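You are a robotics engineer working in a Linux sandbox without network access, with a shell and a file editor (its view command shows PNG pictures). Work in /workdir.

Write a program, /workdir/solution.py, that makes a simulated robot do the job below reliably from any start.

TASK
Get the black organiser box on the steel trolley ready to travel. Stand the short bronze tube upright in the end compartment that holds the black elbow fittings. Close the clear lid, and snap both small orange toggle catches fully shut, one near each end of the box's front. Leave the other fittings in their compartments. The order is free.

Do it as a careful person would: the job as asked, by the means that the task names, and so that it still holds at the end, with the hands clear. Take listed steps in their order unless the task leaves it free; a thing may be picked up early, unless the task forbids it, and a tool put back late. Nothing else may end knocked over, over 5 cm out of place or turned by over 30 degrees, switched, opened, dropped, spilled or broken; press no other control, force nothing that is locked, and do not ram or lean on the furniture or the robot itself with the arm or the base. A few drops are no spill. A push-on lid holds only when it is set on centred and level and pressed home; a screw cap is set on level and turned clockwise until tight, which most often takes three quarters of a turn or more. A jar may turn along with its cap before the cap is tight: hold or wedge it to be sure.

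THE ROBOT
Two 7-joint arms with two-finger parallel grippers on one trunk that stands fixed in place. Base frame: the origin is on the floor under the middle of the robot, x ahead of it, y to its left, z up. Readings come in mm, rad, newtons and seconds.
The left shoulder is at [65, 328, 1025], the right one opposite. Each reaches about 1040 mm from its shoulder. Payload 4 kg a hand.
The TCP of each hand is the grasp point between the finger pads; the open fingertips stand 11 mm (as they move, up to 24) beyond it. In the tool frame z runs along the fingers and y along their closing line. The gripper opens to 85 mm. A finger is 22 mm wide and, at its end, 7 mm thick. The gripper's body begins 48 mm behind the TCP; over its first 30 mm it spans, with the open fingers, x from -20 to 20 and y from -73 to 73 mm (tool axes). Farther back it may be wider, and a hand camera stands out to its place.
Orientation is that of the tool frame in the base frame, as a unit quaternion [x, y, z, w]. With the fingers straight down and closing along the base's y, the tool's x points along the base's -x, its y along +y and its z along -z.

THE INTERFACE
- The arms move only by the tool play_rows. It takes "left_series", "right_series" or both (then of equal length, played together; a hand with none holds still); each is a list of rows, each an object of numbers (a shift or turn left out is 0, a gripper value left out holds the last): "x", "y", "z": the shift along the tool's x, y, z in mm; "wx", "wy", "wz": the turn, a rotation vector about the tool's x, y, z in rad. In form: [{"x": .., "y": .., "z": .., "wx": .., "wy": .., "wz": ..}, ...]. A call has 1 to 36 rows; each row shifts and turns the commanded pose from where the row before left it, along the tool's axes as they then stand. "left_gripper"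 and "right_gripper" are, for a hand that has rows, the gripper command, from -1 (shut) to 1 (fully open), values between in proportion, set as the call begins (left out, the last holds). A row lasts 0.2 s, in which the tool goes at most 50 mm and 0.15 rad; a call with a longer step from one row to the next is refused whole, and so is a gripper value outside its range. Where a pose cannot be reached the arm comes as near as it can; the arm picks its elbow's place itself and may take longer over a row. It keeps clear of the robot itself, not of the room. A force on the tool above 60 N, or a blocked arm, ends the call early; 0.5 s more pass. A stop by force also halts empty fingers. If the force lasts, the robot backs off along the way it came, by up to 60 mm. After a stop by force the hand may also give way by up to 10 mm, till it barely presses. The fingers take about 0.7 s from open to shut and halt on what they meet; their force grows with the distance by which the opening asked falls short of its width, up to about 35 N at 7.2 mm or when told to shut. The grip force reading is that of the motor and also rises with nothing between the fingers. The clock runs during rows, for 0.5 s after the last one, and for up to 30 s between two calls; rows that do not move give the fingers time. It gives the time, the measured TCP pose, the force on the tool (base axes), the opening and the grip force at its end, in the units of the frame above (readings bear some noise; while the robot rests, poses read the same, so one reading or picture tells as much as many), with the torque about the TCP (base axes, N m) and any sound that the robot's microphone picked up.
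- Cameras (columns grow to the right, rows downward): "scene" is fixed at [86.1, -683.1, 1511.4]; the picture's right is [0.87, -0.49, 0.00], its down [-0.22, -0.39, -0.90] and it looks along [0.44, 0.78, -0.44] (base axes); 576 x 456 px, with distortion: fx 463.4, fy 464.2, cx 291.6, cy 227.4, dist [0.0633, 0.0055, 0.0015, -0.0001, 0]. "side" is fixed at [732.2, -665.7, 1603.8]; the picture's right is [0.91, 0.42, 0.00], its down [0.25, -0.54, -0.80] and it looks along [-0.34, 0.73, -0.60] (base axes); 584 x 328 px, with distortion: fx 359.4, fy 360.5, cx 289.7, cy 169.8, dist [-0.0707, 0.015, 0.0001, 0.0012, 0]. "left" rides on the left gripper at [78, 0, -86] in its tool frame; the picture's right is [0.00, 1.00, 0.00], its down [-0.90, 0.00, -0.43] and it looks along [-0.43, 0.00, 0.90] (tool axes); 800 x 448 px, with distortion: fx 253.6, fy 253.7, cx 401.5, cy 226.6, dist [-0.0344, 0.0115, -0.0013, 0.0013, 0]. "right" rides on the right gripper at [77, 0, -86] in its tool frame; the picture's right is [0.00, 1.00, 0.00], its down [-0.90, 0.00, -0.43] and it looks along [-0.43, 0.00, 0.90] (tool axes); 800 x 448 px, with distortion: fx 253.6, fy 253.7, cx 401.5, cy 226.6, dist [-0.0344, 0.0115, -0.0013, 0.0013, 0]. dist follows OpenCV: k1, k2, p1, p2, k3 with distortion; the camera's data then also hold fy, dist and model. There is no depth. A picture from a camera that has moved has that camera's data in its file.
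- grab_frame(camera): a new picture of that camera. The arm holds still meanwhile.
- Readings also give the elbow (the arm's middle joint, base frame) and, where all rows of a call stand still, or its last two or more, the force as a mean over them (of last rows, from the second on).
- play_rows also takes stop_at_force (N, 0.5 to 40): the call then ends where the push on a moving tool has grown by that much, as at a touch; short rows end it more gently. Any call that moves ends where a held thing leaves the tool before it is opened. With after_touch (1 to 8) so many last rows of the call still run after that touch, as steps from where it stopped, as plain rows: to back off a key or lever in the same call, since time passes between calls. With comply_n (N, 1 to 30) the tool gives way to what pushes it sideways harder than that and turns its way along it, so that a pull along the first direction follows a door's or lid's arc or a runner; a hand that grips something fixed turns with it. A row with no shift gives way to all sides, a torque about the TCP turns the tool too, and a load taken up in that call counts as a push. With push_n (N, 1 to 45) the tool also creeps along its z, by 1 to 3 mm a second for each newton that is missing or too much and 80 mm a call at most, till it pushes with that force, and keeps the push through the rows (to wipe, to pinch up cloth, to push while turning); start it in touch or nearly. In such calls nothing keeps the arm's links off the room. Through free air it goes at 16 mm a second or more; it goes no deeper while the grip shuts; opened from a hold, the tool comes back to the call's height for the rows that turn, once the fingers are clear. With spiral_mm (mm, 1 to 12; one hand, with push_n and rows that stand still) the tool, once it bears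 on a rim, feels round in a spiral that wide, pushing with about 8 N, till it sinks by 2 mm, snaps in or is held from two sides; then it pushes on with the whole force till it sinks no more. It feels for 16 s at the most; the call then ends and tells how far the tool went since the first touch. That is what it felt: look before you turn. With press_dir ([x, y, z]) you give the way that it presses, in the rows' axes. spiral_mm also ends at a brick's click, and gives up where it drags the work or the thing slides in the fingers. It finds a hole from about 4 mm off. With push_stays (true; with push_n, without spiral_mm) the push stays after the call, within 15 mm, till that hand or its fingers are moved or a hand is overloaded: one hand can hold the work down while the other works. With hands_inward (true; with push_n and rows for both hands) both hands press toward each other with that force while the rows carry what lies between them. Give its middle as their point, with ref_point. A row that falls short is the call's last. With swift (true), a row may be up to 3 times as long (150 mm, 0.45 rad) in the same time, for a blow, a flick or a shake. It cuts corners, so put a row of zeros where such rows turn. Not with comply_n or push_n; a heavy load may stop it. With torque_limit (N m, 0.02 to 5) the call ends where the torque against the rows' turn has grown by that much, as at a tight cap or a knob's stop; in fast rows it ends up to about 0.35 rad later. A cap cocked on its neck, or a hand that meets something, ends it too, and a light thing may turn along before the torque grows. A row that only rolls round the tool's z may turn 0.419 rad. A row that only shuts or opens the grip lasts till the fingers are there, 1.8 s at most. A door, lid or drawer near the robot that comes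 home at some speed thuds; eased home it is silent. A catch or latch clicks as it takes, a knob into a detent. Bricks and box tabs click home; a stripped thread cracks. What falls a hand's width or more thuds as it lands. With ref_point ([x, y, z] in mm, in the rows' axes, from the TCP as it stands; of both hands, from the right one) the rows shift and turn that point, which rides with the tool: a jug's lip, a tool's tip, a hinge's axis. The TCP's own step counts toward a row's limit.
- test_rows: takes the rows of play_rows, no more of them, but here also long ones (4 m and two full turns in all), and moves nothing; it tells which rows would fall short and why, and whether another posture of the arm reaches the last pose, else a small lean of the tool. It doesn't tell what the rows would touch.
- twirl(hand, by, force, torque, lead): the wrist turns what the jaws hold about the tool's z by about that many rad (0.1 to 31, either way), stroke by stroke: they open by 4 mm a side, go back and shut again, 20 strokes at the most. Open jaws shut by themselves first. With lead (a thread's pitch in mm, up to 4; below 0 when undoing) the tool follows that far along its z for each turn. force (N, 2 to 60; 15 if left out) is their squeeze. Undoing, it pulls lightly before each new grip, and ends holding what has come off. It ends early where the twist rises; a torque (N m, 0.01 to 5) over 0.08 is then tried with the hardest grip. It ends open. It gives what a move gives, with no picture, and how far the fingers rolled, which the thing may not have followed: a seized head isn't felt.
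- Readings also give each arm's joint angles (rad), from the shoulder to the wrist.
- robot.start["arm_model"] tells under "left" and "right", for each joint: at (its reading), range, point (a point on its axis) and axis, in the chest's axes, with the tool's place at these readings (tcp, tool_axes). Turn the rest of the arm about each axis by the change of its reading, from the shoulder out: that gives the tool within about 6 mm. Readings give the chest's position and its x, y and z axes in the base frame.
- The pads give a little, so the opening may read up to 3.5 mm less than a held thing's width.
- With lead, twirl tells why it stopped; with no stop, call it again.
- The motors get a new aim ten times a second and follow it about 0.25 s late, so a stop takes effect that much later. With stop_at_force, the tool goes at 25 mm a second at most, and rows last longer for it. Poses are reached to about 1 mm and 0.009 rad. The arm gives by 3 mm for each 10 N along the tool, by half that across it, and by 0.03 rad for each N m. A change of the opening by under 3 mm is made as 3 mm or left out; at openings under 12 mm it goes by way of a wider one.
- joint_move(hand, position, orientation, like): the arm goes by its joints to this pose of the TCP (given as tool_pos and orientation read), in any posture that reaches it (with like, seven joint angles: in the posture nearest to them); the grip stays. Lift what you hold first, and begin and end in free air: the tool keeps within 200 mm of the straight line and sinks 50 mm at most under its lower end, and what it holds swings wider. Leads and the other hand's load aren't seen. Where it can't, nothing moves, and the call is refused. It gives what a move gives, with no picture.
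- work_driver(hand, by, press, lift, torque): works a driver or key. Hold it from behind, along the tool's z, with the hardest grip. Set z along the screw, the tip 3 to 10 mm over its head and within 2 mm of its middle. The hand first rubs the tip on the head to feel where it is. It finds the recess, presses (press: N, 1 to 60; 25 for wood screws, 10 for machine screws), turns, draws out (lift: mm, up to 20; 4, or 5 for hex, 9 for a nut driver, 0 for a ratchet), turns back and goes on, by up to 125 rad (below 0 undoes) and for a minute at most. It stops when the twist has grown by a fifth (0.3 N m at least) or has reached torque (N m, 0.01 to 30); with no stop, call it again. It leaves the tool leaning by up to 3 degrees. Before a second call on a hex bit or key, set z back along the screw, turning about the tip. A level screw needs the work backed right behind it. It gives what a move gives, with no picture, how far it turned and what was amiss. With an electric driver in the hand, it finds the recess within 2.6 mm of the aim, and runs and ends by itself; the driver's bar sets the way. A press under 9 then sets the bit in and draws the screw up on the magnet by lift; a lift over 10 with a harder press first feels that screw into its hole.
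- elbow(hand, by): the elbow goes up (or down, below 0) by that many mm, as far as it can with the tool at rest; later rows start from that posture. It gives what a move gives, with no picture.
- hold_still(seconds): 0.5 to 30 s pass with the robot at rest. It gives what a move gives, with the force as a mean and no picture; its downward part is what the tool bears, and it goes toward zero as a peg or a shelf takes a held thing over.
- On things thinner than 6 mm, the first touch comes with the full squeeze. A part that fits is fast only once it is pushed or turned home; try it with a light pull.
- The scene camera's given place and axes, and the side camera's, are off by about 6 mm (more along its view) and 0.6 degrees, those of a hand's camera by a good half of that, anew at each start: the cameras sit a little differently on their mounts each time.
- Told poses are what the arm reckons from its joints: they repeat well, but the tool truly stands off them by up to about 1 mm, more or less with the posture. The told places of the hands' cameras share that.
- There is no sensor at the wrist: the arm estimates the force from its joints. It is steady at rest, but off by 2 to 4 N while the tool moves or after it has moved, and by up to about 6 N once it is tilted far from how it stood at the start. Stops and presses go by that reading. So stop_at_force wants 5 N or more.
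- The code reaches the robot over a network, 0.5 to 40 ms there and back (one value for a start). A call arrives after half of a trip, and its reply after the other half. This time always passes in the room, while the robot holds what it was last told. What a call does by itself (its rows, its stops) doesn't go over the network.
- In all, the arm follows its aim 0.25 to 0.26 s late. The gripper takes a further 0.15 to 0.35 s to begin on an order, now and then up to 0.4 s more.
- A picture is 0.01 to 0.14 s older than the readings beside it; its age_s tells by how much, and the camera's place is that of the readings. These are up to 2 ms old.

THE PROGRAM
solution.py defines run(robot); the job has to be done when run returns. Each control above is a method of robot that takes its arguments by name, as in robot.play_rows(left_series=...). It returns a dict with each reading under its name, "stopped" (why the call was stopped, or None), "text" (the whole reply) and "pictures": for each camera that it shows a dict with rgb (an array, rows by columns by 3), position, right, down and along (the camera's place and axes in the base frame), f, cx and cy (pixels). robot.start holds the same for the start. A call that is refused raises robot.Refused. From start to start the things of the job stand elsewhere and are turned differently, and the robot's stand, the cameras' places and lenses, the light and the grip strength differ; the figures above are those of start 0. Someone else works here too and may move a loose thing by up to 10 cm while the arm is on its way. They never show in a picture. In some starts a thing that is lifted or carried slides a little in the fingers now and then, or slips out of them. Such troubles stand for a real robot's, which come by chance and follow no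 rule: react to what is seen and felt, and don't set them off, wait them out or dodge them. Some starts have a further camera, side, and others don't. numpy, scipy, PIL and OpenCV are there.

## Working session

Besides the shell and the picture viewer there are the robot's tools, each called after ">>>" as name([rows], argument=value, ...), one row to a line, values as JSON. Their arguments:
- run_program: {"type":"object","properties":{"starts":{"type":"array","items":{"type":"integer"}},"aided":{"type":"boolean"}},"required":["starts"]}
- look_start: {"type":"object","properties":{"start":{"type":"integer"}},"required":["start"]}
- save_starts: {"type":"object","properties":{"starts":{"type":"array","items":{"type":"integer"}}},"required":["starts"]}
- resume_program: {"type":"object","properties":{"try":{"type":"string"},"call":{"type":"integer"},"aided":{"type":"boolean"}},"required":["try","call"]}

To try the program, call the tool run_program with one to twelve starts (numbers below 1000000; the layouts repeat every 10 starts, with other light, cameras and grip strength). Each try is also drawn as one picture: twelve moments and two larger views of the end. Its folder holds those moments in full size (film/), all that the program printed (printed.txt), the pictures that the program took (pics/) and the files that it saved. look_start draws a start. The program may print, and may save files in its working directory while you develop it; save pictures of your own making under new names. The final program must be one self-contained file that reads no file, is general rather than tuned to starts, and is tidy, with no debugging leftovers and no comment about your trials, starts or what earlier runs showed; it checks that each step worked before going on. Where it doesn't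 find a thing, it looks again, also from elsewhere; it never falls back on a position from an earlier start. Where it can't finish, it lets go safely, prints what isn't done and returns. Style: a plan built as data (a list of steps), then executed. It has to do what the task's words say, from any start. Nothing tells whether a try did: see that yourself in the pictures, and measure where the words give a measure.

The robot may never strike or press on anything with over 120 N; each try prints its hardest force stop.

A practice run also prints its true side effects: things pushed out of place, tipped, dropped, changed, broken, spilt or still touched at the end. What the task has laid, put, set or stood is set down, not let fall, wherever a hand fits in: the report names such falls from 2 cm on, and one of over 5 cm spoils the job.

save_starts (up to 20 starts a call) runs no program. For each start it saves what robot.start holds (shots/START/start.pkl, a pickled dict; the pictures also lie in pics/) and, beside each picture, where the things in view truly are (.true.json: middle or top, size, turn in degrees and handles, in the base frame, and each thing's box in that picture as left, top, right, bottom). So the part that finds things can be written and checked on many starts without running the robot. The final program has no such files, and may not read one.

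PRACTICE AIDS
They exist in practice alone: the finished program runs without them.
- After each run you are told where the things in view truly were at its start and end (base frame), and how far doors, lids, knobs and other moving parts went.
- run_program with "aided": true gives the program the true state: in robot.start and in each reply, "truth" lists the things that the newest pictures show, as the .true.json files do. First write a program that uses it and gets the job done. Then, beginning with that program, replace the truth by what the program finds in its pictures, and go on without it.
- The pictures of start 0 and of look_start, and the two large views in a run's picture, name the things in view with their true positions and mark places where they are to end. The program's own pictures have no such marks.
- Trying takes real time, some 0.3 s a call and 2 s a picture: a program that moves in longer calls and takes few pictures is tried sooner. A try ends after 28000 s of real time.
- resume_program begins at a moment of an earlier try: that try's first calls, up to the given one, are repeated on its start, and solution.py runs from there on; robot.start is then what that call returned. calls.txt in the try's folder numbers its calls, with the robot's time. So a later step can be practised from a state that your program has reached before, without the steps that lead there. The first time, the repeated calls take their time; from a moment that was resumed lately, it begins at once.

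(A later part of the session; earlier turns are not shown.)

View /workdir/pics/m_a.png

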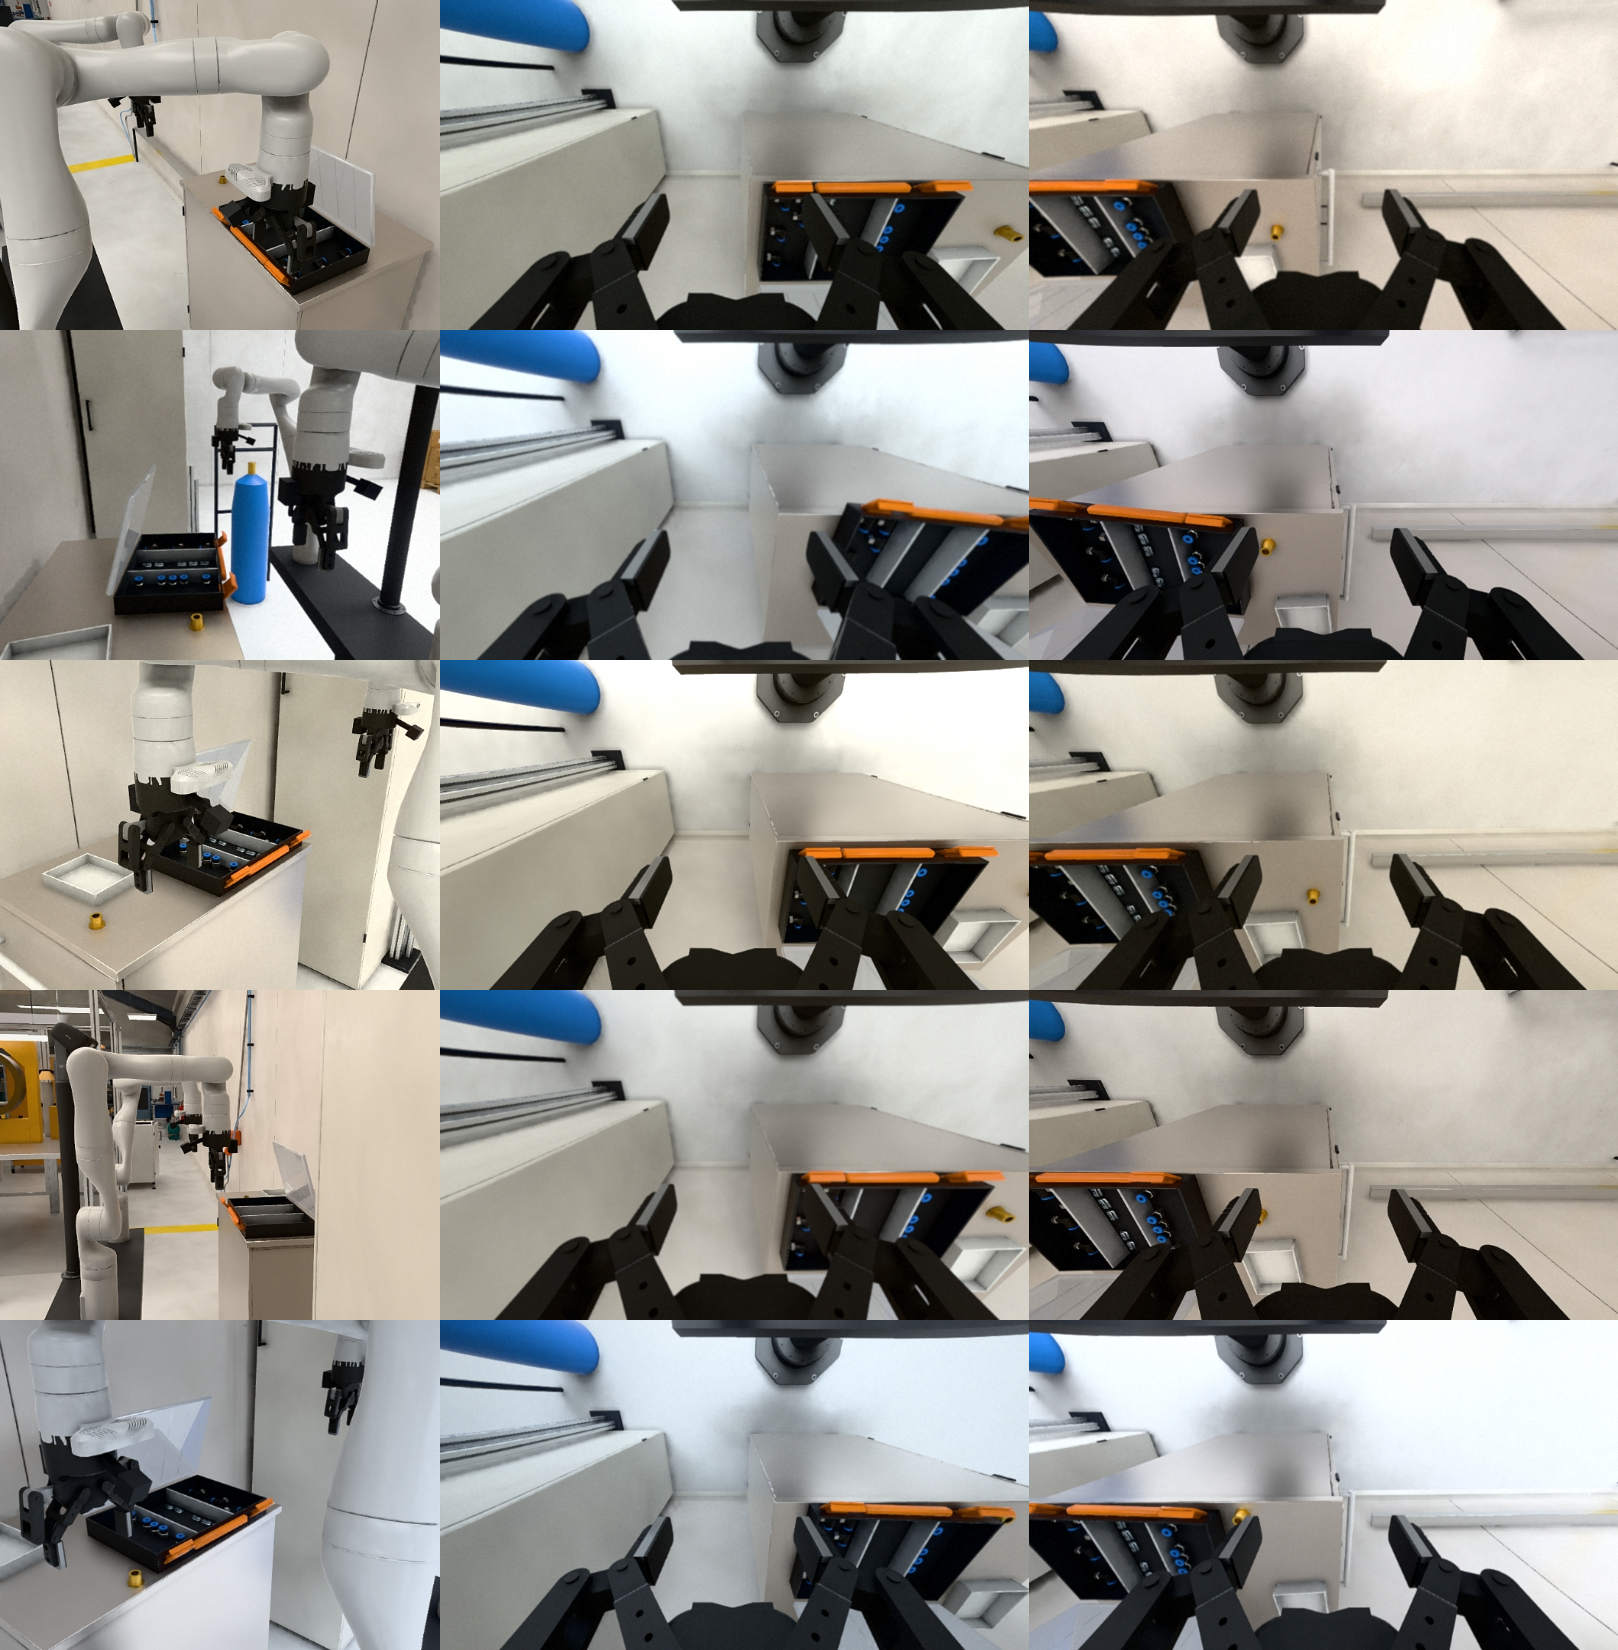

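View /workdir/pics/m_b.png

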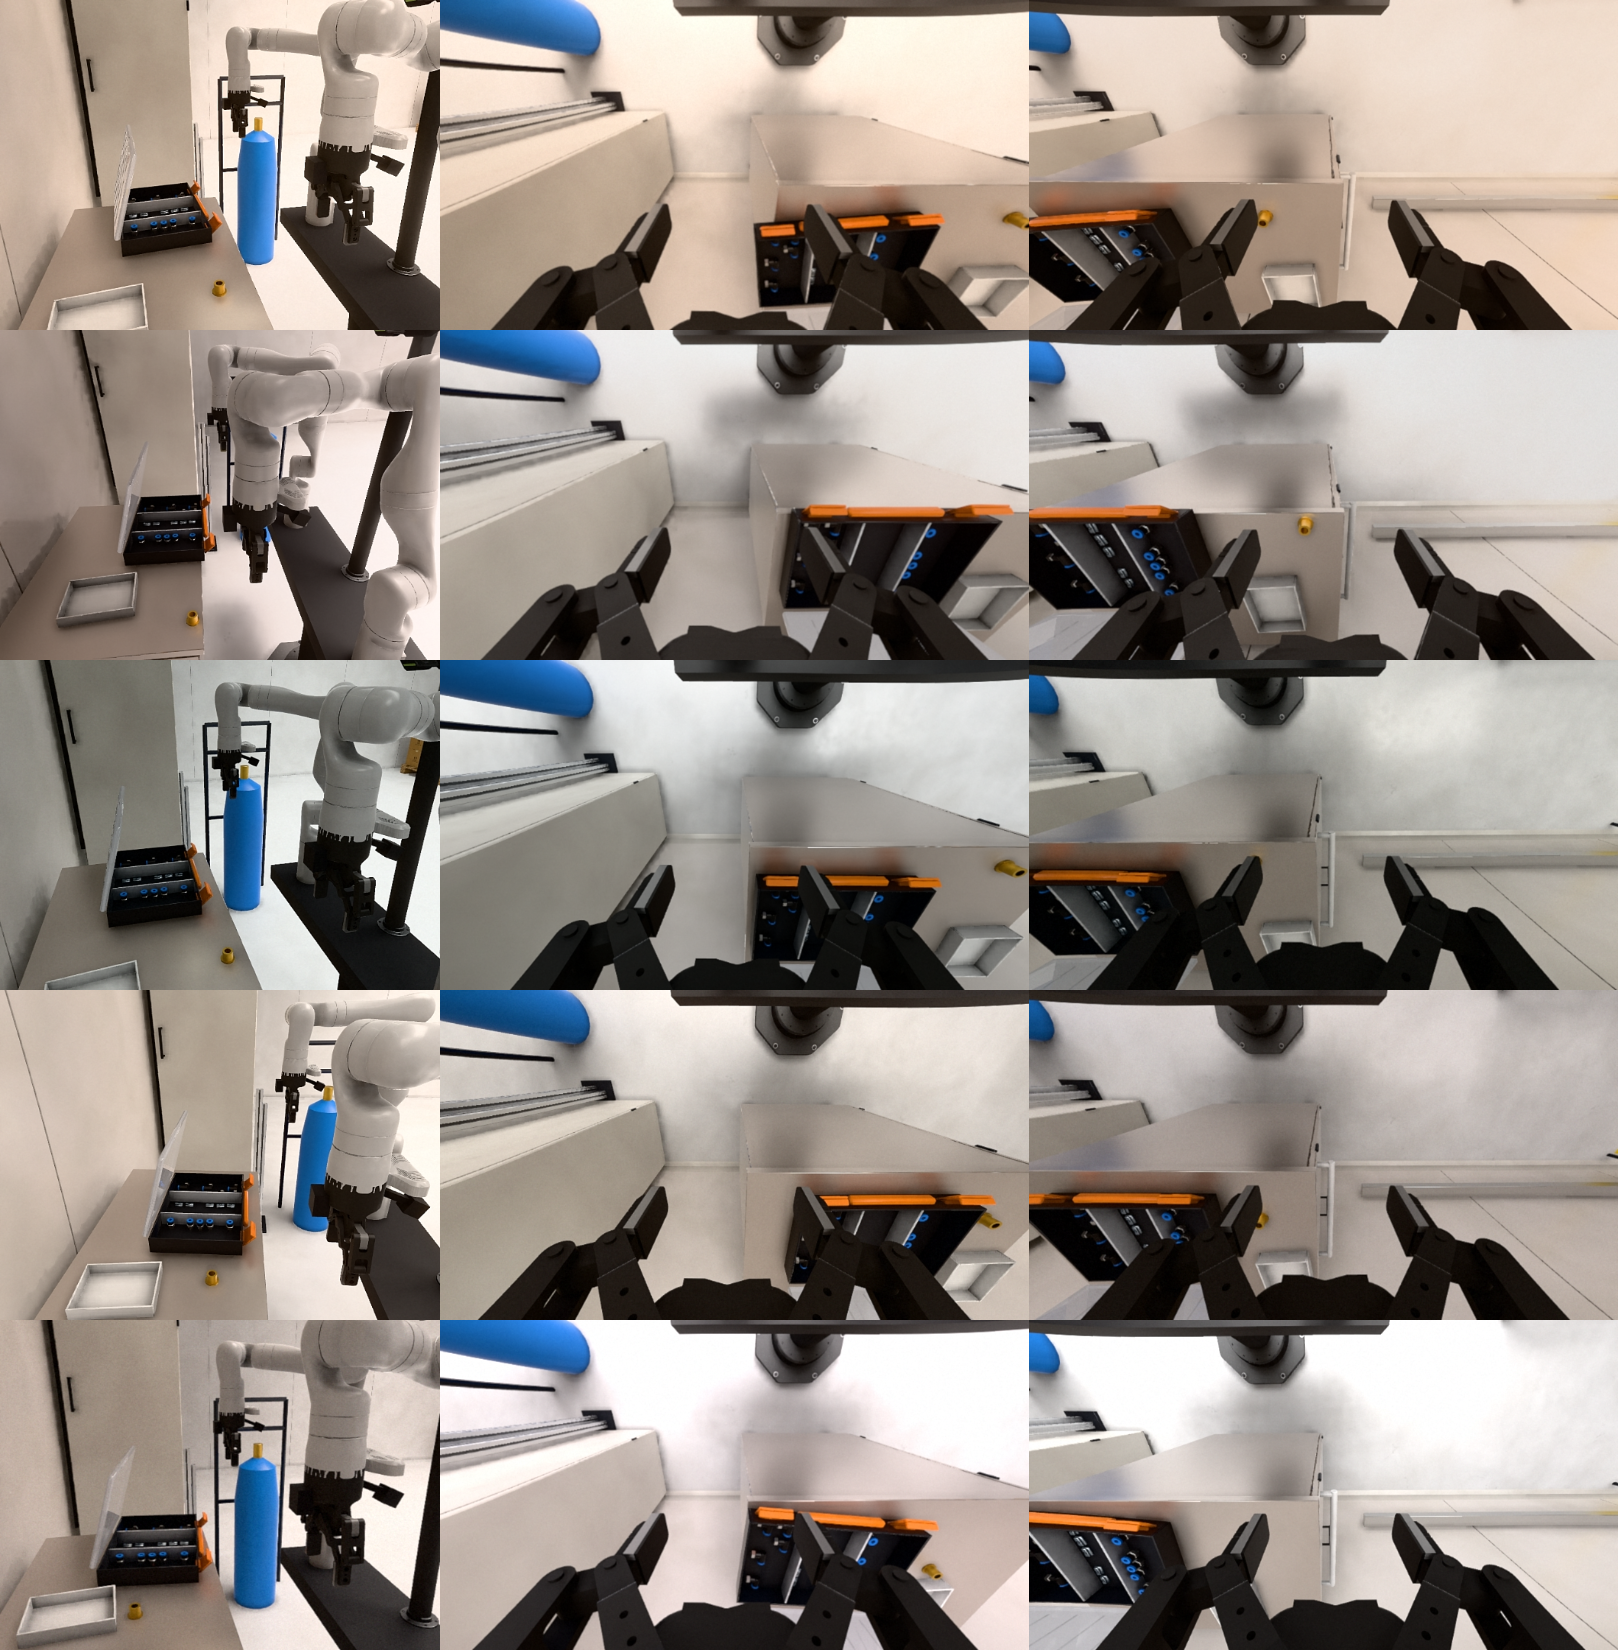

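```bash
cd /workdir; cat > lib.py <<'E'
import numpy as np, cv2, pickle
from scipy.spatial.transform import Rotation as Rot
from PIL import Image
DOWN=np.diag([-1.,1.,-1.])
def rx(a): return Rot.from_euler('x',a,degrees=True).as_matrix()
def ry(a): return Rot.from_euler('y',a,degrees=True).as_matrix()
def rz(a): return Rot.from_euler('z',a,degrees=True).as_matrix()
class R:
    def __init__(s,robot): s.r=robot; s.last=robot.start; s.n=0; s.truth=robot.start.get('truth')
    def pose(s,h): return np.array(s.last[h+'_tool_pos']),Rot.from_quat(s.last[h+'_orientation']).as_matrix()
    def rows(s,h,way,step=30,turn=0.12):
        p,M=s.pose(h); out=[]
        for q,N in way:
            q=np.array(q,float)
            if N is None: N=M
            w=Rot.from_matrix(M.T@N).as_rotvec()
            n=max(1,int(np.ceil(max(np.linalg.norm(q-p)/step,np.linalg.norm(w)/turn))))
            d=(q-p)/n
            for i in range(n):
                l=M.T@d
                out.append(dict(x=l[0],y=l[1],z=l[2],wx=w[0]/n,wy=w[1]/n,wz=w[2]/n))
                M=M@Rot.from_rotvec(w/n).as_matrix()
            p=q
        return [{k:float(v) for k,v in r.items()} for r in out]
    def go(s,h,way,grip=None,step=30,turn=0.12,pad=0,**kw):
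        rows=s.rows(h,way,step,turn)+[dict(x=0.0)]*pad
        while rows:
            a={h+'_series':rows[:36]}; rows=rows[36:]
            if grip is not None: a[h+'_gripper']=grip
            s.last=s.r.play_rows(**a,**kw)
            s.log(h,way[-1][0] if way else None)
            if s.last['stopped']: break
        return s.last
    def log(s,h,t=None):
        L=s.last
        extra=[l for l in L['text'].split('\n') if not l.startswith(('left_','right_','chest','time_s'))]
        print(f"t={L['time_s']} {h} aim={None if t is None else np.round(t,1)} pos={L[h+'_tool_pos']} F={L[h+'_force']} M={L[h+'_moment']} open={L[h+'_opening']} ff={L[h+'_finger_force']} stop={L['stopped']} j={np.round(L[h+'_joint angles'],2).tolist()}",extra)
    def pic(s,c,name=None):
        r=s.r.grab_frame(camera=c); p=r['pictures'][c]
        s.n+=1
        pickle.dump((dict(p),r.get('truth')),open(f'{name or s.n}_{c}.pkl','wb'))
        return p
E
cat > exp1.py <<'E'
def run(robot):
    r=R(robot)
    print(r.truth)
    r.go('left',[([500,300,1130],DOWN)]); print(r.last.keys(), list(r.last['pictures'])); print(r.last['text'])
    r.go('left',[([595,235,1050],DOWN)]); r.pic('left')
    r.go('left',[([595,235,985],DOWN)]); r.pic('left')
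    r.go('left',[([520,235,1020],DOWN),([520,235,960],ry(-30)@DOWN)]); r.pic('left')
    r.go('left',[([520,235,1130],DOWN),([374,335,1130],DOWN)])
    r.go('right',[([450,-120,1130],DOWN)]); r.pic('right')
    r.go('right',[([540,-120,1180],DOWN)]); r.pic('right')
    r.go('right',[([560,-230,1100],DOWN)]); r.pic('right')
    r.go('right',[([560,-230,1020],DOWN)]); r.pic('right')
    r.go('right',[([480,-245,1020],DOWN)]); r.pic('right')
    r.go('right',[([400,-245,1020],DOWN),([410,-245,960],ry(-30)@DOWN)]); r.pic('right')
    r.go('right',[([400,-245,1050],DOWN),([460,-340,1050],rz(70)@DOWN),([460,-330,990],rz(80)@ry(-30)@DOWN)]); r.pic('right')
    r.go('right',[([460,-340,1050],rz(70)@DOWN),([400,-340,1130],DOWN)]); r.pic('scene')
E
cat lib.py exp1.py > solution.py
```

```text
(no output)
```

>>> run_program(starts=[0], aided=true)

```text
start 0: the program ran to its end; ended at 29 s after 24 calls; force stops 0; side effects: none; picture: runs/002_start0/film.png
truly, at the start (base frame, mm): bronze bush middle [595.0, 235.0, 931.0], turned 154.0 degrees; organiser box front compartment top [586.0, -230.0, 924.0], turned 0.0 degrees; organiser box lid middle [675.0, -120.0, 1076.0], turned to 75.0 degrees (shut 0.0, open 100.0); near organiser catch middle [459.0, -245.0, 957.0], turned to 45.0 degrees (shut 0.0, open 70.0); far organiser catch middle [459.0, 5.0, 957.0], turned to 45.0 degrees (shut 0.0, open 70.0); six millimetre elbow fitting middle [507.0, -249.0, 932.0], turned -4.0 degrees; six millimetre elbow fitting middle [508.0, -210.0, 932.0], turned 0.0 degrees; six millimetre elbow fitting middle [548.0, -209.0, 932.0], turned 1.0 degrees; six millimetre elbow fitting middle [587.0, -249.0, 932.0], turned 0.0 degrees; slot nut middle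 [511.0, -154.0, 928.0], turned -5.0 degrees; slot nut middle [541.0, -153.0, 928.0], turned 4.0 degrees; slot nut middle [571.0, -153.0, 928.0], turned 0.0 degrees; organiser box middle [579.0, -120.0, 942.0], turned 0.0 degrees; six millimetre elbow fitting middle [663.0, -251.0, 932.0], turned -2.0 degrees; slot nut middle [630.0, -154.0, 928.0], turned -3.0 degrees; six millimetre push-in fitting middle [509.0, -44.0, 938.0], turned 2.0 degrees
truly, at the end (base frame, mm): bronze bush middle [595.0, 235.0, 931.0], turned 154.0 degrees; organiser box front compartment top [586.0, -230.0, 924.0], turned 0.0 degrees; organiser box lid middle [675.0, -120.0, 1076.0], turned to 75.0 degrees (shut 0.0, open 100.0); near organiser catch middle [459.0, -245.0, 957.0], turned to 45.0 degrees (shut 0.0, open 70.0); far organiser catch middle [459.0, 5.0, 957.0], turned to 45.0 degrees (shut 0.0, open 70.0); six millimetre elbow fitting middle [507.0, -249.0, 932.0], turned -4.0 degrees; six millimetre elbow fitting middle [508.0, -210.0, 932.0], turned 0.0 degrees; six millimetre elbow fitting middle [548.0, -209.0, 932.0], turned 1.0 degrees; six millimetre elbow fitting middle [587.0, -249.0, 932.0], turned 0.0 degrees; slot nut middle [511.0, -154.0, 928.0], turned -5.0 degrees; slot nut middle [541.0, -153.0, 928.0], turned 4.0 degrees; six millimetre elbow fitting middle [663.0, -251.0, 932.0], turned -2.0 degrees; organiser box middle [579.0, -120.0, 942.0], turned 0.0 degrees; six millimetre push-in fitting middle [509.0, -44.0, 938.0], turned 2.0 degrees; six millimetre push-in fitting middle [561.0, -46.0, 938.0], turned 1.0 degrees; six millimetre push-in fitting middle [586.0, -44.0, 938.0], turned -2.0 degrees
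truly, parts that move: organiser box lid turns from 0 (shut) to 100 (open) degrees: 75 at the start, 75 to 75 on the way, 75 at the end; near organiser catch turns from 0 (shut) to 70 (open) degrees: 45 at the start, 45 to 45 on the way, 45 at the end; far organiser catch turns from 0 (shut) to 70 (open) degrees: 45 at the start, 45 to 45 on the way, 45 at the end
 j=[2.4, -0.55, 1.73, 2.12, 1.25, 0.83, 1.76] ["left joints allow a turn about the tool's z of: [1.396, -5.411]"]
t=10.8 left aim=[ 374  335 1130] pos=[373.6, 334.9, 1129.7] F=[-1.1, -0.3, -0.7] M=[0.26, -0.31, 0.08] open=85.2 ff=0.1 stop=None j=[1.9, -0.58, 1.15, 1.62, 0.54, 1.74, 2.43] ["left joints allow a turn about the tool's z of: [1.047, -6.109]"]
t=13.0 right aim=[ 450 -120 1130] pos=[449.5, -119.9, 1129.8] F=[-0.9, 1.4, 1.1] M=[-0.14, -0.09, -0.15] open=85.2 ff=0.1 stop=None j=[-1.96, -0.63, -1.65, 1.19, -0.64, 1.83, -3.04] ["right joints allow a turn about the tool's z of: [0.175, -6.283]"]
t=14.3 right aim=[ 540 -120 1180] pos=[517.3, -121.0, 1166.2] F=[-1.1, 0.8, 1.2] M=[-0.12, -0.21, -0.18] open=85.2 ff=0.1 stop=None j=[-2.28, -0.73, -1.68, 0.8, -0.85, 2.05, -3.06] ['right hand out of reach, approached as far as the arm can: row 4 (row 4: joint 6, 7 at its end (1 is at the shoulder); short by 27.0 mm and 0.0 rad)', "right joints allow a turn about the tool's z of: [0.0, -6.283]"]
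t=15.8 right aim=[ 560 -230 1100] pos=[560.6, -229.5, 1099.4] F=[-0.6, 2.5, 0.7] M=[-0.2, -0.07, -0.25] open=85.2 ff=0.0 stop=None j=[-2.42, -0.78, -1.68, 1.02, -0.84, 1.88, -2.76] ["right joints allow a turn about the tool's z of: [0.349, -6.283]"]
t=17.0 right aim=[ 560 -230 1020] pos=[559.8, -230.0, 1020.5] F=[-0.9, 0.8, 0.0] M=[0.05, 0.06, -0.12] open=85.2 ff=0.0 stop=None j=[-2.36, -0.86, -1.69, 1.24, -0.86, 1.7, -2.68] ["right joints allow a turn about the tool's z of: [0.524, -6.283]"]
t=18.3 right aim=[ 480 -245 1020] pos=[480.0, -244.8, 1020.0] F=[-1.4, 1.2, 0.1] M=[-0.13, -0.12, -0.16] open=85.2 ff=0.1 stop=None j=[-2.15, -0.75, -1.57, 1.55, -0.76, 1.58, -2.57] ["right joints allow a turn about the tool's z of: [0.698, -6.283]"]
t=20.4 right aim=[ 410 -245  960] pos=[409.3, -245.7, 959.4] F=[0.5, 2.7, 0.5] M=[-0.32, 0.01, -0.4] open=85.2 ff=0.1 stop=None j=[-1.49, -0.67, -1.18, 2.34, -1.12, 0.82, -2.2] ["right joints allow a turn about the tool's z of: [1.047, -6.283]"]
t=25.1 right aim=[ 460 -330  990] pos=[460.2, -329.7, 990.7] F=[-0.8, -0.3, 0.6] M=[0.08, -0.03, -0.22] open=85.2 ff=0.2 stop=None j=[-2.88, -0.48, -2.13, 1.78, -0.84, 1.5, -0.75] ["right joints allow a turn about the tool's z of: [2.618, -3.84]"]
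t=28.9 right aim=[ 400 -340 1130] pos=[400.4, -340.3, 1130.4] F=[-0.9, 1.6, 0.0] M=[-0.3, -0.23, -0.19] open=85.2 ff=0.1 stop=None j=[-2.12, -0.52, -1.34, 1.5, -0.51, 1.75, -2.43] ["right joints allow a turn about the tool's z of: [0.873, -5.934]"]
```

```bash
cd /workdir; ls -R runs/002_start0 | head -80; cat runs/002_start0/calls.txt | cut -c1-200 | head -8; tail -n +2 runs/002_start0/printed.txt | cut -c1-400 | head -32
```

```text
runs/002_start0:
10_right.pkl
11_scene.pkl
1_left.pkl
2_left.pkl
3_left.pkl
4_right.pkl
5_right.pkl
6_right.pkl
7_right.pkl
8_right.pkl
9_right.pkl
calls.txt
film
film.png
pics
printed.txt
solution.py

runs/002_start0/film:
00_0s.png
01_6s.png
02_6s.png
03_11s.png
04_11s.png
05_17s.png
06_17s.png
07_25s.png
08_25s.png
09_29s.png
10_29s.png
11_29s.png

runs/002_start0/pics:
000_left.json
000_left.png
000_right.json
000_right.png
000_scene.json
000_scene.png
000_side.json
000_side.png
003_left.json
003_left.png
006_left.json
006_left.png
008_left.json
008_left.png
012_right.json
012_right.png
014_right.json
014_right.png
016_right.json
016_right.png
019_right.json
019_right.png
021_right.json
021_right.png
023_right.json
023_right.png
026_right.json
026_right.png
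028_scene.json
028_scene.png
1 1.6 s play_rows
2 3.8 s play_rows
3 3.8 s grab_frame
4 5.7 s play_rows
5 5.7 s grab_frame
6 7.9 s play_rows
7 7.9 s grab_frame
8 10.8 s play_rows
t=1.6 left aim=[ 500  300 1130] pos=[500.0, 299.3, 1129.7] F=[0.3, -0.7, 0.6] M=[0.1, 0.09, 0.14] open=85.2 ff=0.0 stop=None j=[2.44, -0.66, 1.6, 1.25, 0.68, 1.81, 2.5] ["left joints allow a turn about the tool's z of: [0.698, -6.109]"]
dict_keys(['stopped', 'text', 'time_s', 'left_tool_pos', 'left_orientation', 'left_force', 'left_moment', 'left_opening', 'left_finger_force', 'left_joint angles', 'left_elbow', 'right_tool_pos', 'right_orientation', 'right_force', 'right_moment', 'right_opening', 'right_finger_force', 'right_joint angles', 'right_elbow', "left joints allow a turn about the tool's z of", 'chest position', 'chest a
time_s: 1.6
left_tool_pos: [500.0, 299.3, 1129.7]
left_orientation: [-0.001, 1.0, 0.0, -0.002]
left_force: [0.3, -0.7, 0.6]
left_moment: [0.1, 0.09, 0.14]
left_opening: 85.2
left_finger_force: 0.0
left_joint angles: [2.435, -0.658, 1.602, 1.246, 0.679, 1.812, 2.503]
left_elbow: [260.0, 484.9, 1361.0]
right_tool_pos: [374.6, -335.9, 1129.5]
right_orientation: [0.002, 1.0, -0.002, 0.002]
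right_force: [1.1, 0.1, 0.5]
right_moment: [0.03, 0.14, 0.0]
right_opening: 85.2
right_finger_force: 0.1
right_joint angles: [-1.873, -0.302, -1.407, 1.567, -0.297, 1.618, -2.686]
right_elbow: [88.9, -202.1, 1424.9]
left joints allow a turn about the tool's z of: [0.698, -6.109]
chest position: [0.0, 0.2, 1024.9]
chest axes: [[1.0, 0.0, -0.0001], [0.0, 1.0, 0.0], [0.0001, 0.0, 1.0]]
t=3.8 left aim=[ 595  235 1050] pos=[594.4, 236.7, 1051.5] F=[0.2, -0.6, 0.5] M=[0.22, -0.01, 0.06] open=85.2 ff=0.0 stop=None j=[2.76, -0.86, 1.79, 1.08, 0.84, 1.73, 2.46] ["left joints allow a turn about the tool's z of: [0.698, -5.76]"]
t=5.7 left aim=[595 235 985] pos=[596.1, 234.0, 984.6] F=[-1.0, 0.0, -0.8] M=[0.06, -0.11, 0.09] open=85.2 ff=0.0 stop=None j=[2.73, -0.91, 1.83, 1.24, 0.88, 1.57, 2.4] ["left joints allow a turn about the tool's z of: [0.698, -5.76]"]
t=7.9 left aim=[520 235 960] pos=[519.6, 234.5, 959.4] F=[-1.3, 2.3, 1.2] M=[-0.21, -0.16, -0.2] open=85.2 ff=0.0 stop=None j=[2.4, -0.55, 1.73, 2.12, 1.25, 0.83, 1.76] ["left joints allow a turn about the tool's z of: [1.396, -5.411]"]
t=10.8 left aim=[ 374  335 1130] pos=[373.6, 334.9, 1129.7] F=[-1.1, -0.3, -0.7] M=[0.26, -0.31, 0.08] open=85.2 ff=0.1 stop=None j=[1.9, -0.58, 1.15, 1.62, 0.54, 1.74, 2.43] ["left joints allow a turn about the tool's z of: [1.047, -6.109]"]
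t=13.0 right aim=[ 450 -120 1130] pos=[449.5, -119.9, 1129.8] F=[-0.9, 1.4, 1.1] M=[-0.14, -0.09, -0.15] open=85.2 ff=0.1 stop=None j=[-1.96, -0.63, -1.65, 1.19, -0.64, 1.83, -3.04] ["right joints allow a turn about the tool's z of: [0.175, -6.283]"]
t=14.3 right aim=[ 540 -120 1180] pos=[517.3, -121.0, 1166.2] F=[-1.1, 0.8, 1.2] M=[-0.12, -0.21, -0.18] open=85.2 ff=0.1 stop=None j=[-2.28, -0.73, -1.68, 0.8, -0.85, 2.05, -3.06] ['right hand out of reach, approached as far as the arm can: row 4 (row 4: joint 6, 7 at its end (1 is at the shoulder); short by 27.0 mm and 0.0 rad)', "right joints allow a turn about the tool's z of: [0.0, -6.283]"]
t=15.8 right aim=[ 560 -230 1100] pos=[560.6, -229.5, 1099.4] F=[-0.6, 2.5, 0.7] M=[-0.2, -0.07, -0.25] open=85.2 ff=0.0 stop=None j=[-2.42, -0.78, -1.68, 1.02, -0.84, 1.88, -2.76] ["right joints allow a turn about the tool's z of: [0.349, -6.283]"]
t=17.0 right aim=[ 560 -230 1020] pos=[559.8, -230.0, 1020.5] F=[-0.9, 0.8, 0.0] M=[0.05, 0.06, -0.12] open=85.2 ff=0.0 stop=None j=[-2.36, -0.86, -1.69, 1.24, -0.86, 1.7, -2.68] ["right joints allow a turn about the tool's z of: [0.524, -6.283]"]
t=18.3 right aim=[ 480 -245 1020] pos=[480.0, -244.8, 1020.0] F=[-1.4, 1.2, 0.1] M=[-0.13, -0.12, -0.16] open=85.2 ff=0.1 stop=None j=[-2.15, -0.75, -1.57, 1.55, -0.76, 1.58, -2.57] ["right joints allow a turn about the tool's z of: [0.698, -6.283]"]
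t=20.4 right aim=[ 410 -245  960] pos=[409.3, -245.7, 959.4] F=[0.5, 2.7, 0.5] M=[-0.32, 0.01, -0.4] open=85.2 ff=0.1 stop=None j=[-1.49, -0.67, -1.18, 2.34, -1.12, 0.82, -2.2] ["right joints allow a turn about the tool's z of: [1.047, -6.283]"]
```

View /workdir/runs/002_start0/film.png

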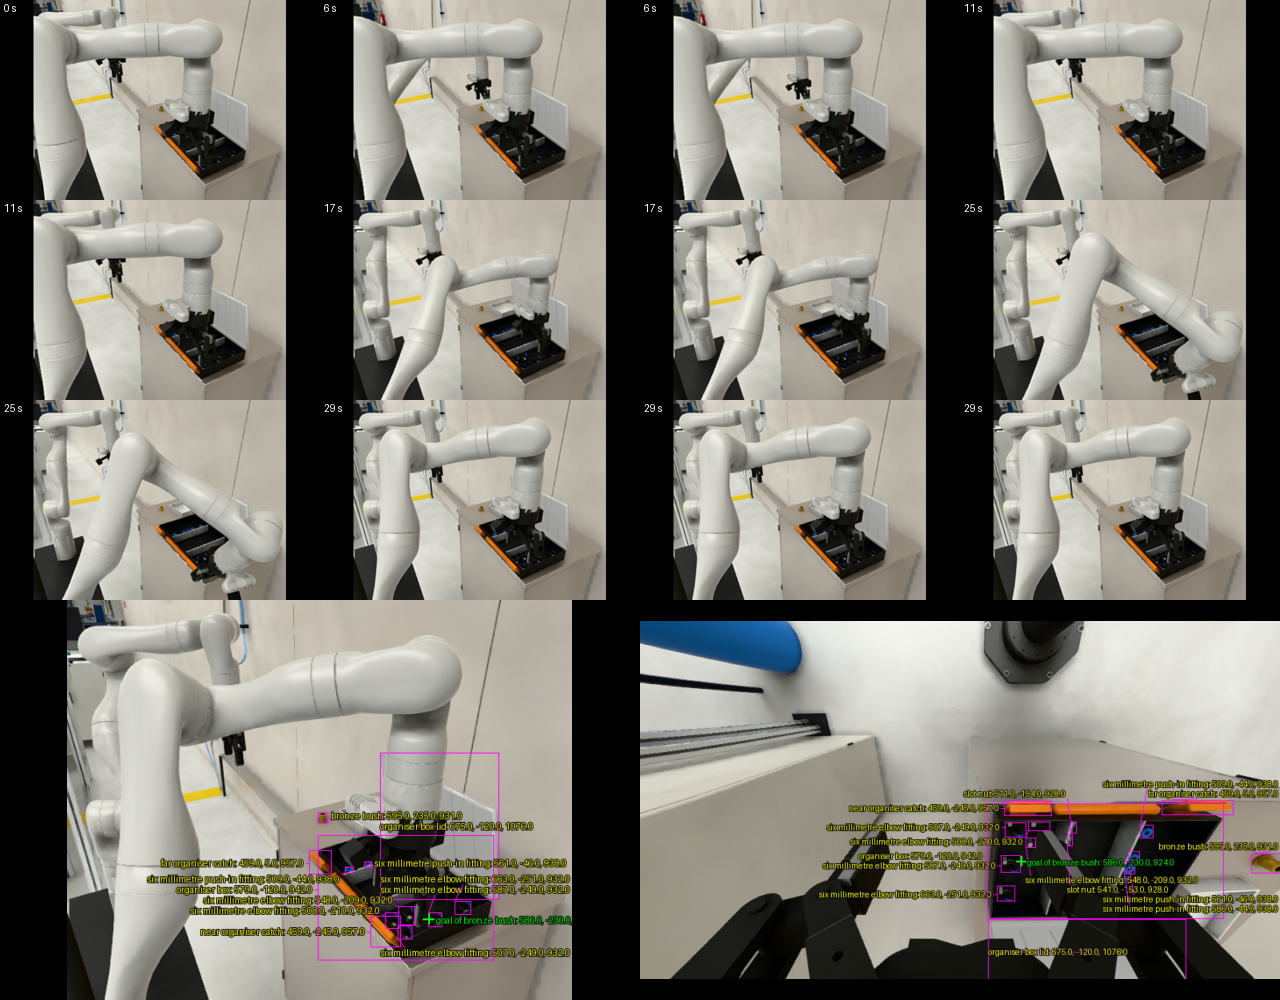

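```bash
cd /workdir; cat > mont.py <<'E'
import sys,numpy as np,glob
from PIL import Image,ImageDraw
def mont(files,out,cols=2,scale=1.0,gamma=1.0):
    ims=[]
    for f in files:
        im=Image.open(f).convert('RGB')
        if gamma!=1: im=Image.fromarray((255*(np.array(im)/255.)**gamma).astype('uint8'))
        im=im.resize((int(im.width*scale),int(im.height*scale)),Image.LANCZOS)
        ImageDraw.Draw(im).text((4,4),f[-40:],fill=(255,0,0)); ims.append(im)
    w=max(i.width for i in ims);h=max(i.height for i in ims)
    M=Image.new('RGB',(w*cols,h*((len(ims)+cols-1)//cols)))
    for k,i in enumerate(ims): M.paste(i,(k%cols*w,k//cols*h))
    M.save(out)
if __name__=='__main__':
    mont(sys.argv[5:],sys.argv[1],int(sys.argv[2]),float(sys.argv[3]),float(sys.argv[4]))
E
P=runs/002_start0/pics; python3 mont.py pics/a.png 2 1 0.7 $P/003_left.png $P/006_left.png $P/008_left.png $P/012_right.png $P/014_right.png $P/016_right.png; python3 mont.py pics/b.png 2 1 0.7 $P/019_right.png $P/021_right.png $P/023_right.png $P/026_right.png
```

```text
(no output)
```

View /workdir/pics/a.png

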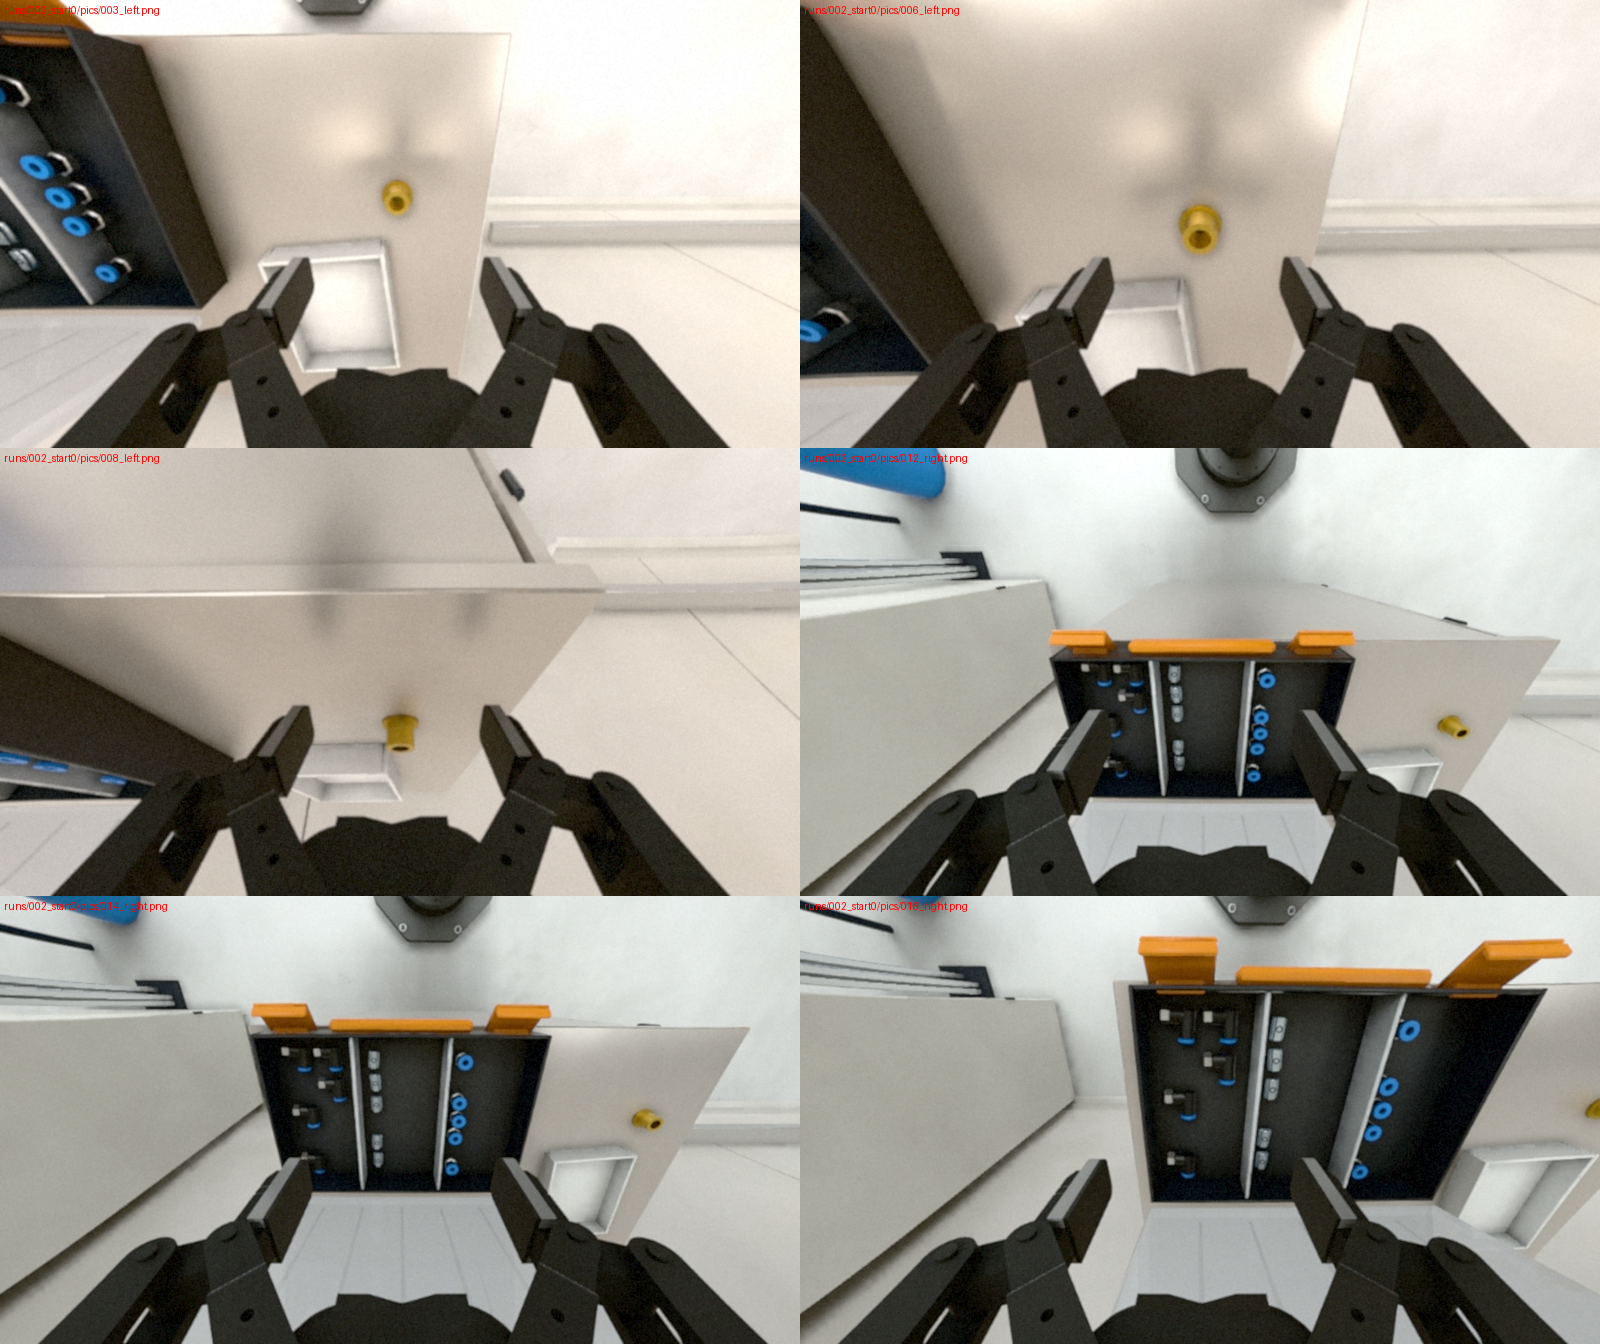

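View /workdir/pics/b.png

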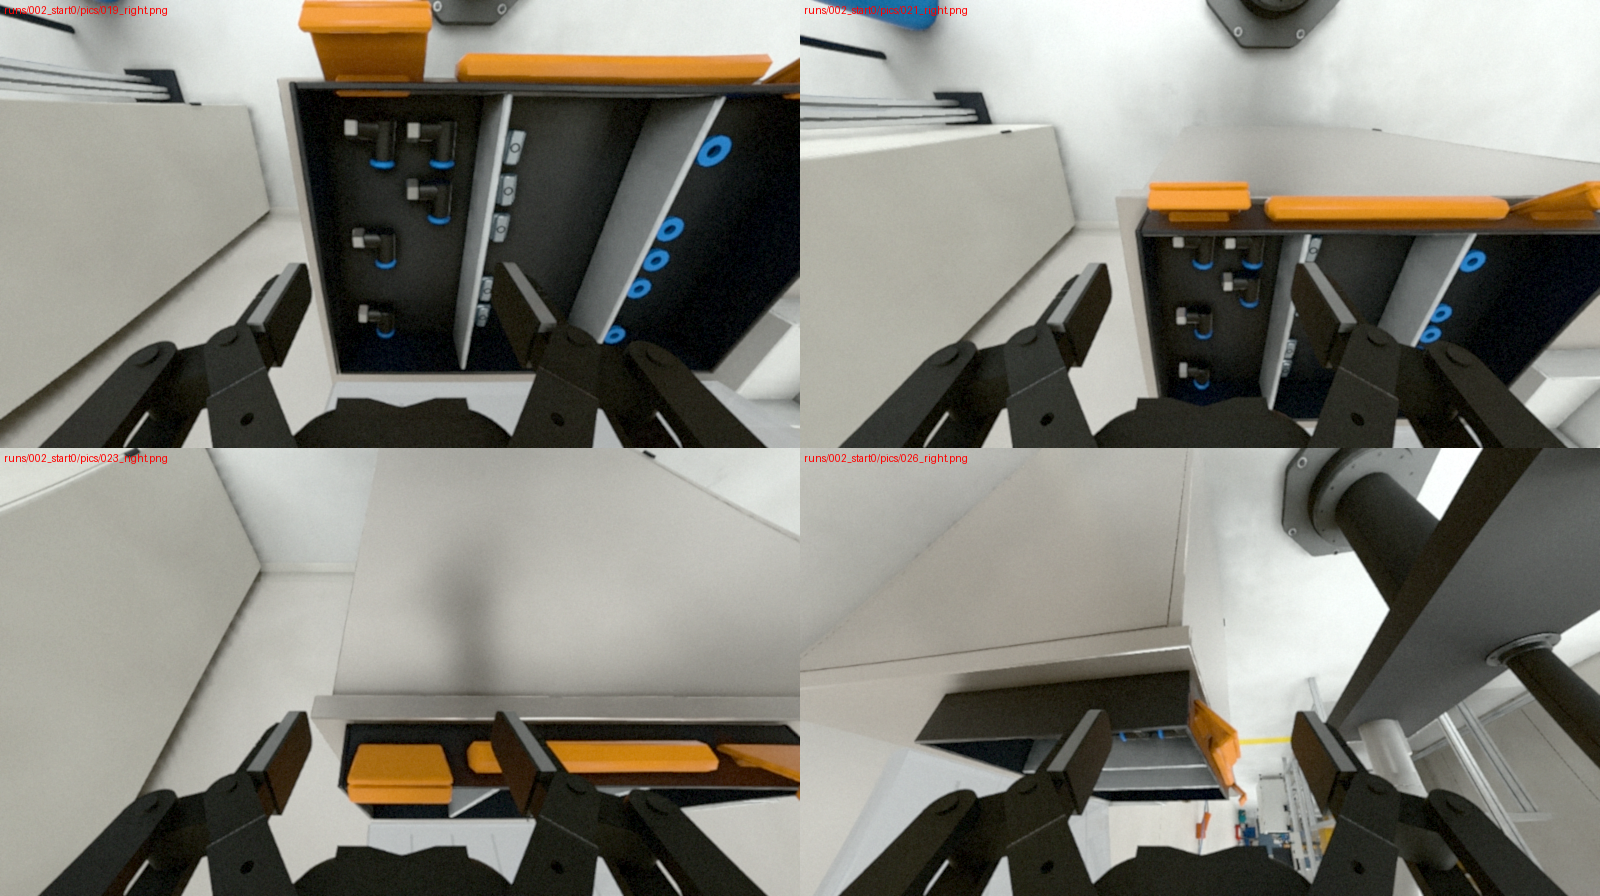

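```bash
cd /workdir; cat > cam.py <<'E'
import json,numpy as np,cv2
from PIL import Image,ImageDraw
def load(f):
    p=json.load(open(f.replace('.png','.json'))); p['rgb']=np.array(Image.open(f).convert('RGB'))
    for k in('position','right','down','along','dist'): p[k]=np.array(p[k],float)
    return p
def K(p): return np.array([[p['f'],0,p['cx']],[0,p.get('fy',p['f']),p['cy']],[0,0,1.]])
def proj(p,X):
    X=np.atleast_2d(np.array(X,float))-p['position']
    c=X@np.array([p['right'],p['down'],p['along']]).T
    x,y=c[:,0]/c[:,2],c[:,1]/c[:,2]; k1,k2,p1,p2,k3=p['dist']; r=x*x+y*y; g=1+r*(k1+r*(k2+r*k3))
    return np.c_[p['f']*(x*g+2*p1*x*y+p2*(r+2*x*x))+p['cx'],p['fy']*(y*g+p1*(r+2*y*y)+2*p2*x*y)+p['cy']]
def ray(p,uv):
    n=cv2.undistortPoints(np.array(uv,float).reshape(-1,1,2),K(p),p['dist']).reshape(-1,2)
    return n[:,:1]*p['right']+n[:,1:]*p['down']+p['along']
def onplane(p,uv,v,ax=2):
    d=ray(p,uv); return p['position']+d*((v-p['position'][ax])/d[:,ax])[:,None]
def ortho(p,o,a,b,ra,rb,s=4):
    A=np.arange(ra[0],ra[1],1/s*np.sign(ra[1]-ra[0]));B=np.arange(rb[0],rb[1],1/s*np.sign(rb[1]-rb[0]))
    X=np.array(o)+A[None,:,None]*np.array(a)+B[:,None,None]*np.array(b)
    uv=proj(p,X.reshape(-1,3)).reshape(len(B),len(A),2).astype('f4')
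    im=cv2.remap(p['rgb'],uv[...,0],uv[...,1],cv2.INTER_CUBIC)
    return im
def grid(im,ra,rb,s,step=10,gamma=.7):
    im=Image.fromarray((255*(im/255.)**gamma).astype('uint8')); d=ImageDraw.Draw(im,'RGBA')
    for v in range(int(min(ra)//step*step),int(max(ra))+1,step):
        u=abs(v-ra[0])*s; d.line([(u,0),(u,im.height)],fill=(0,255,0,70)); d.text((u+2,2),str(v),fill=(255,0,0))
    for v in range(int(min(rb)//step*step),int(max(rb))+1,step):
        u=abs(v-rb[0])*s; d.line([(0,u),(im.width,u)],fill=(0,255,0,70)); d.text((2,u+2),str(v),fill=(255,0,0))
    return im
E
python3 -c "
from cam import *
P='runs/002_start0/pics/'
p=load(P+'026_right.png')
a=grid(ortho(p,[0,-271,0],[1,0,0],[0,0,1],(430,520),(1000,910),8),(430,520),(1000,910),8)
p=load(P+'008_left.png')
b=grid(ortho(p,[595,0,0],[0,1,0],[0,0,1],(210,260),(960,900),12),(210,260),(960,900),12)
p=load(P+'014_right.png')
c=grid(ortho(p,[0,0,965],[0,1,0],[1,0,0],(-300,60),(430,720),3.6),(-300,60),(430,720),3.6,20)
M=Image.new('RGB',(1320,1770));M.paste(a,(0,0));M.paste(b,(720,0));M.paste(c,(0,720));M.save('pics/a.png')
"
```

```text
(no output)
```

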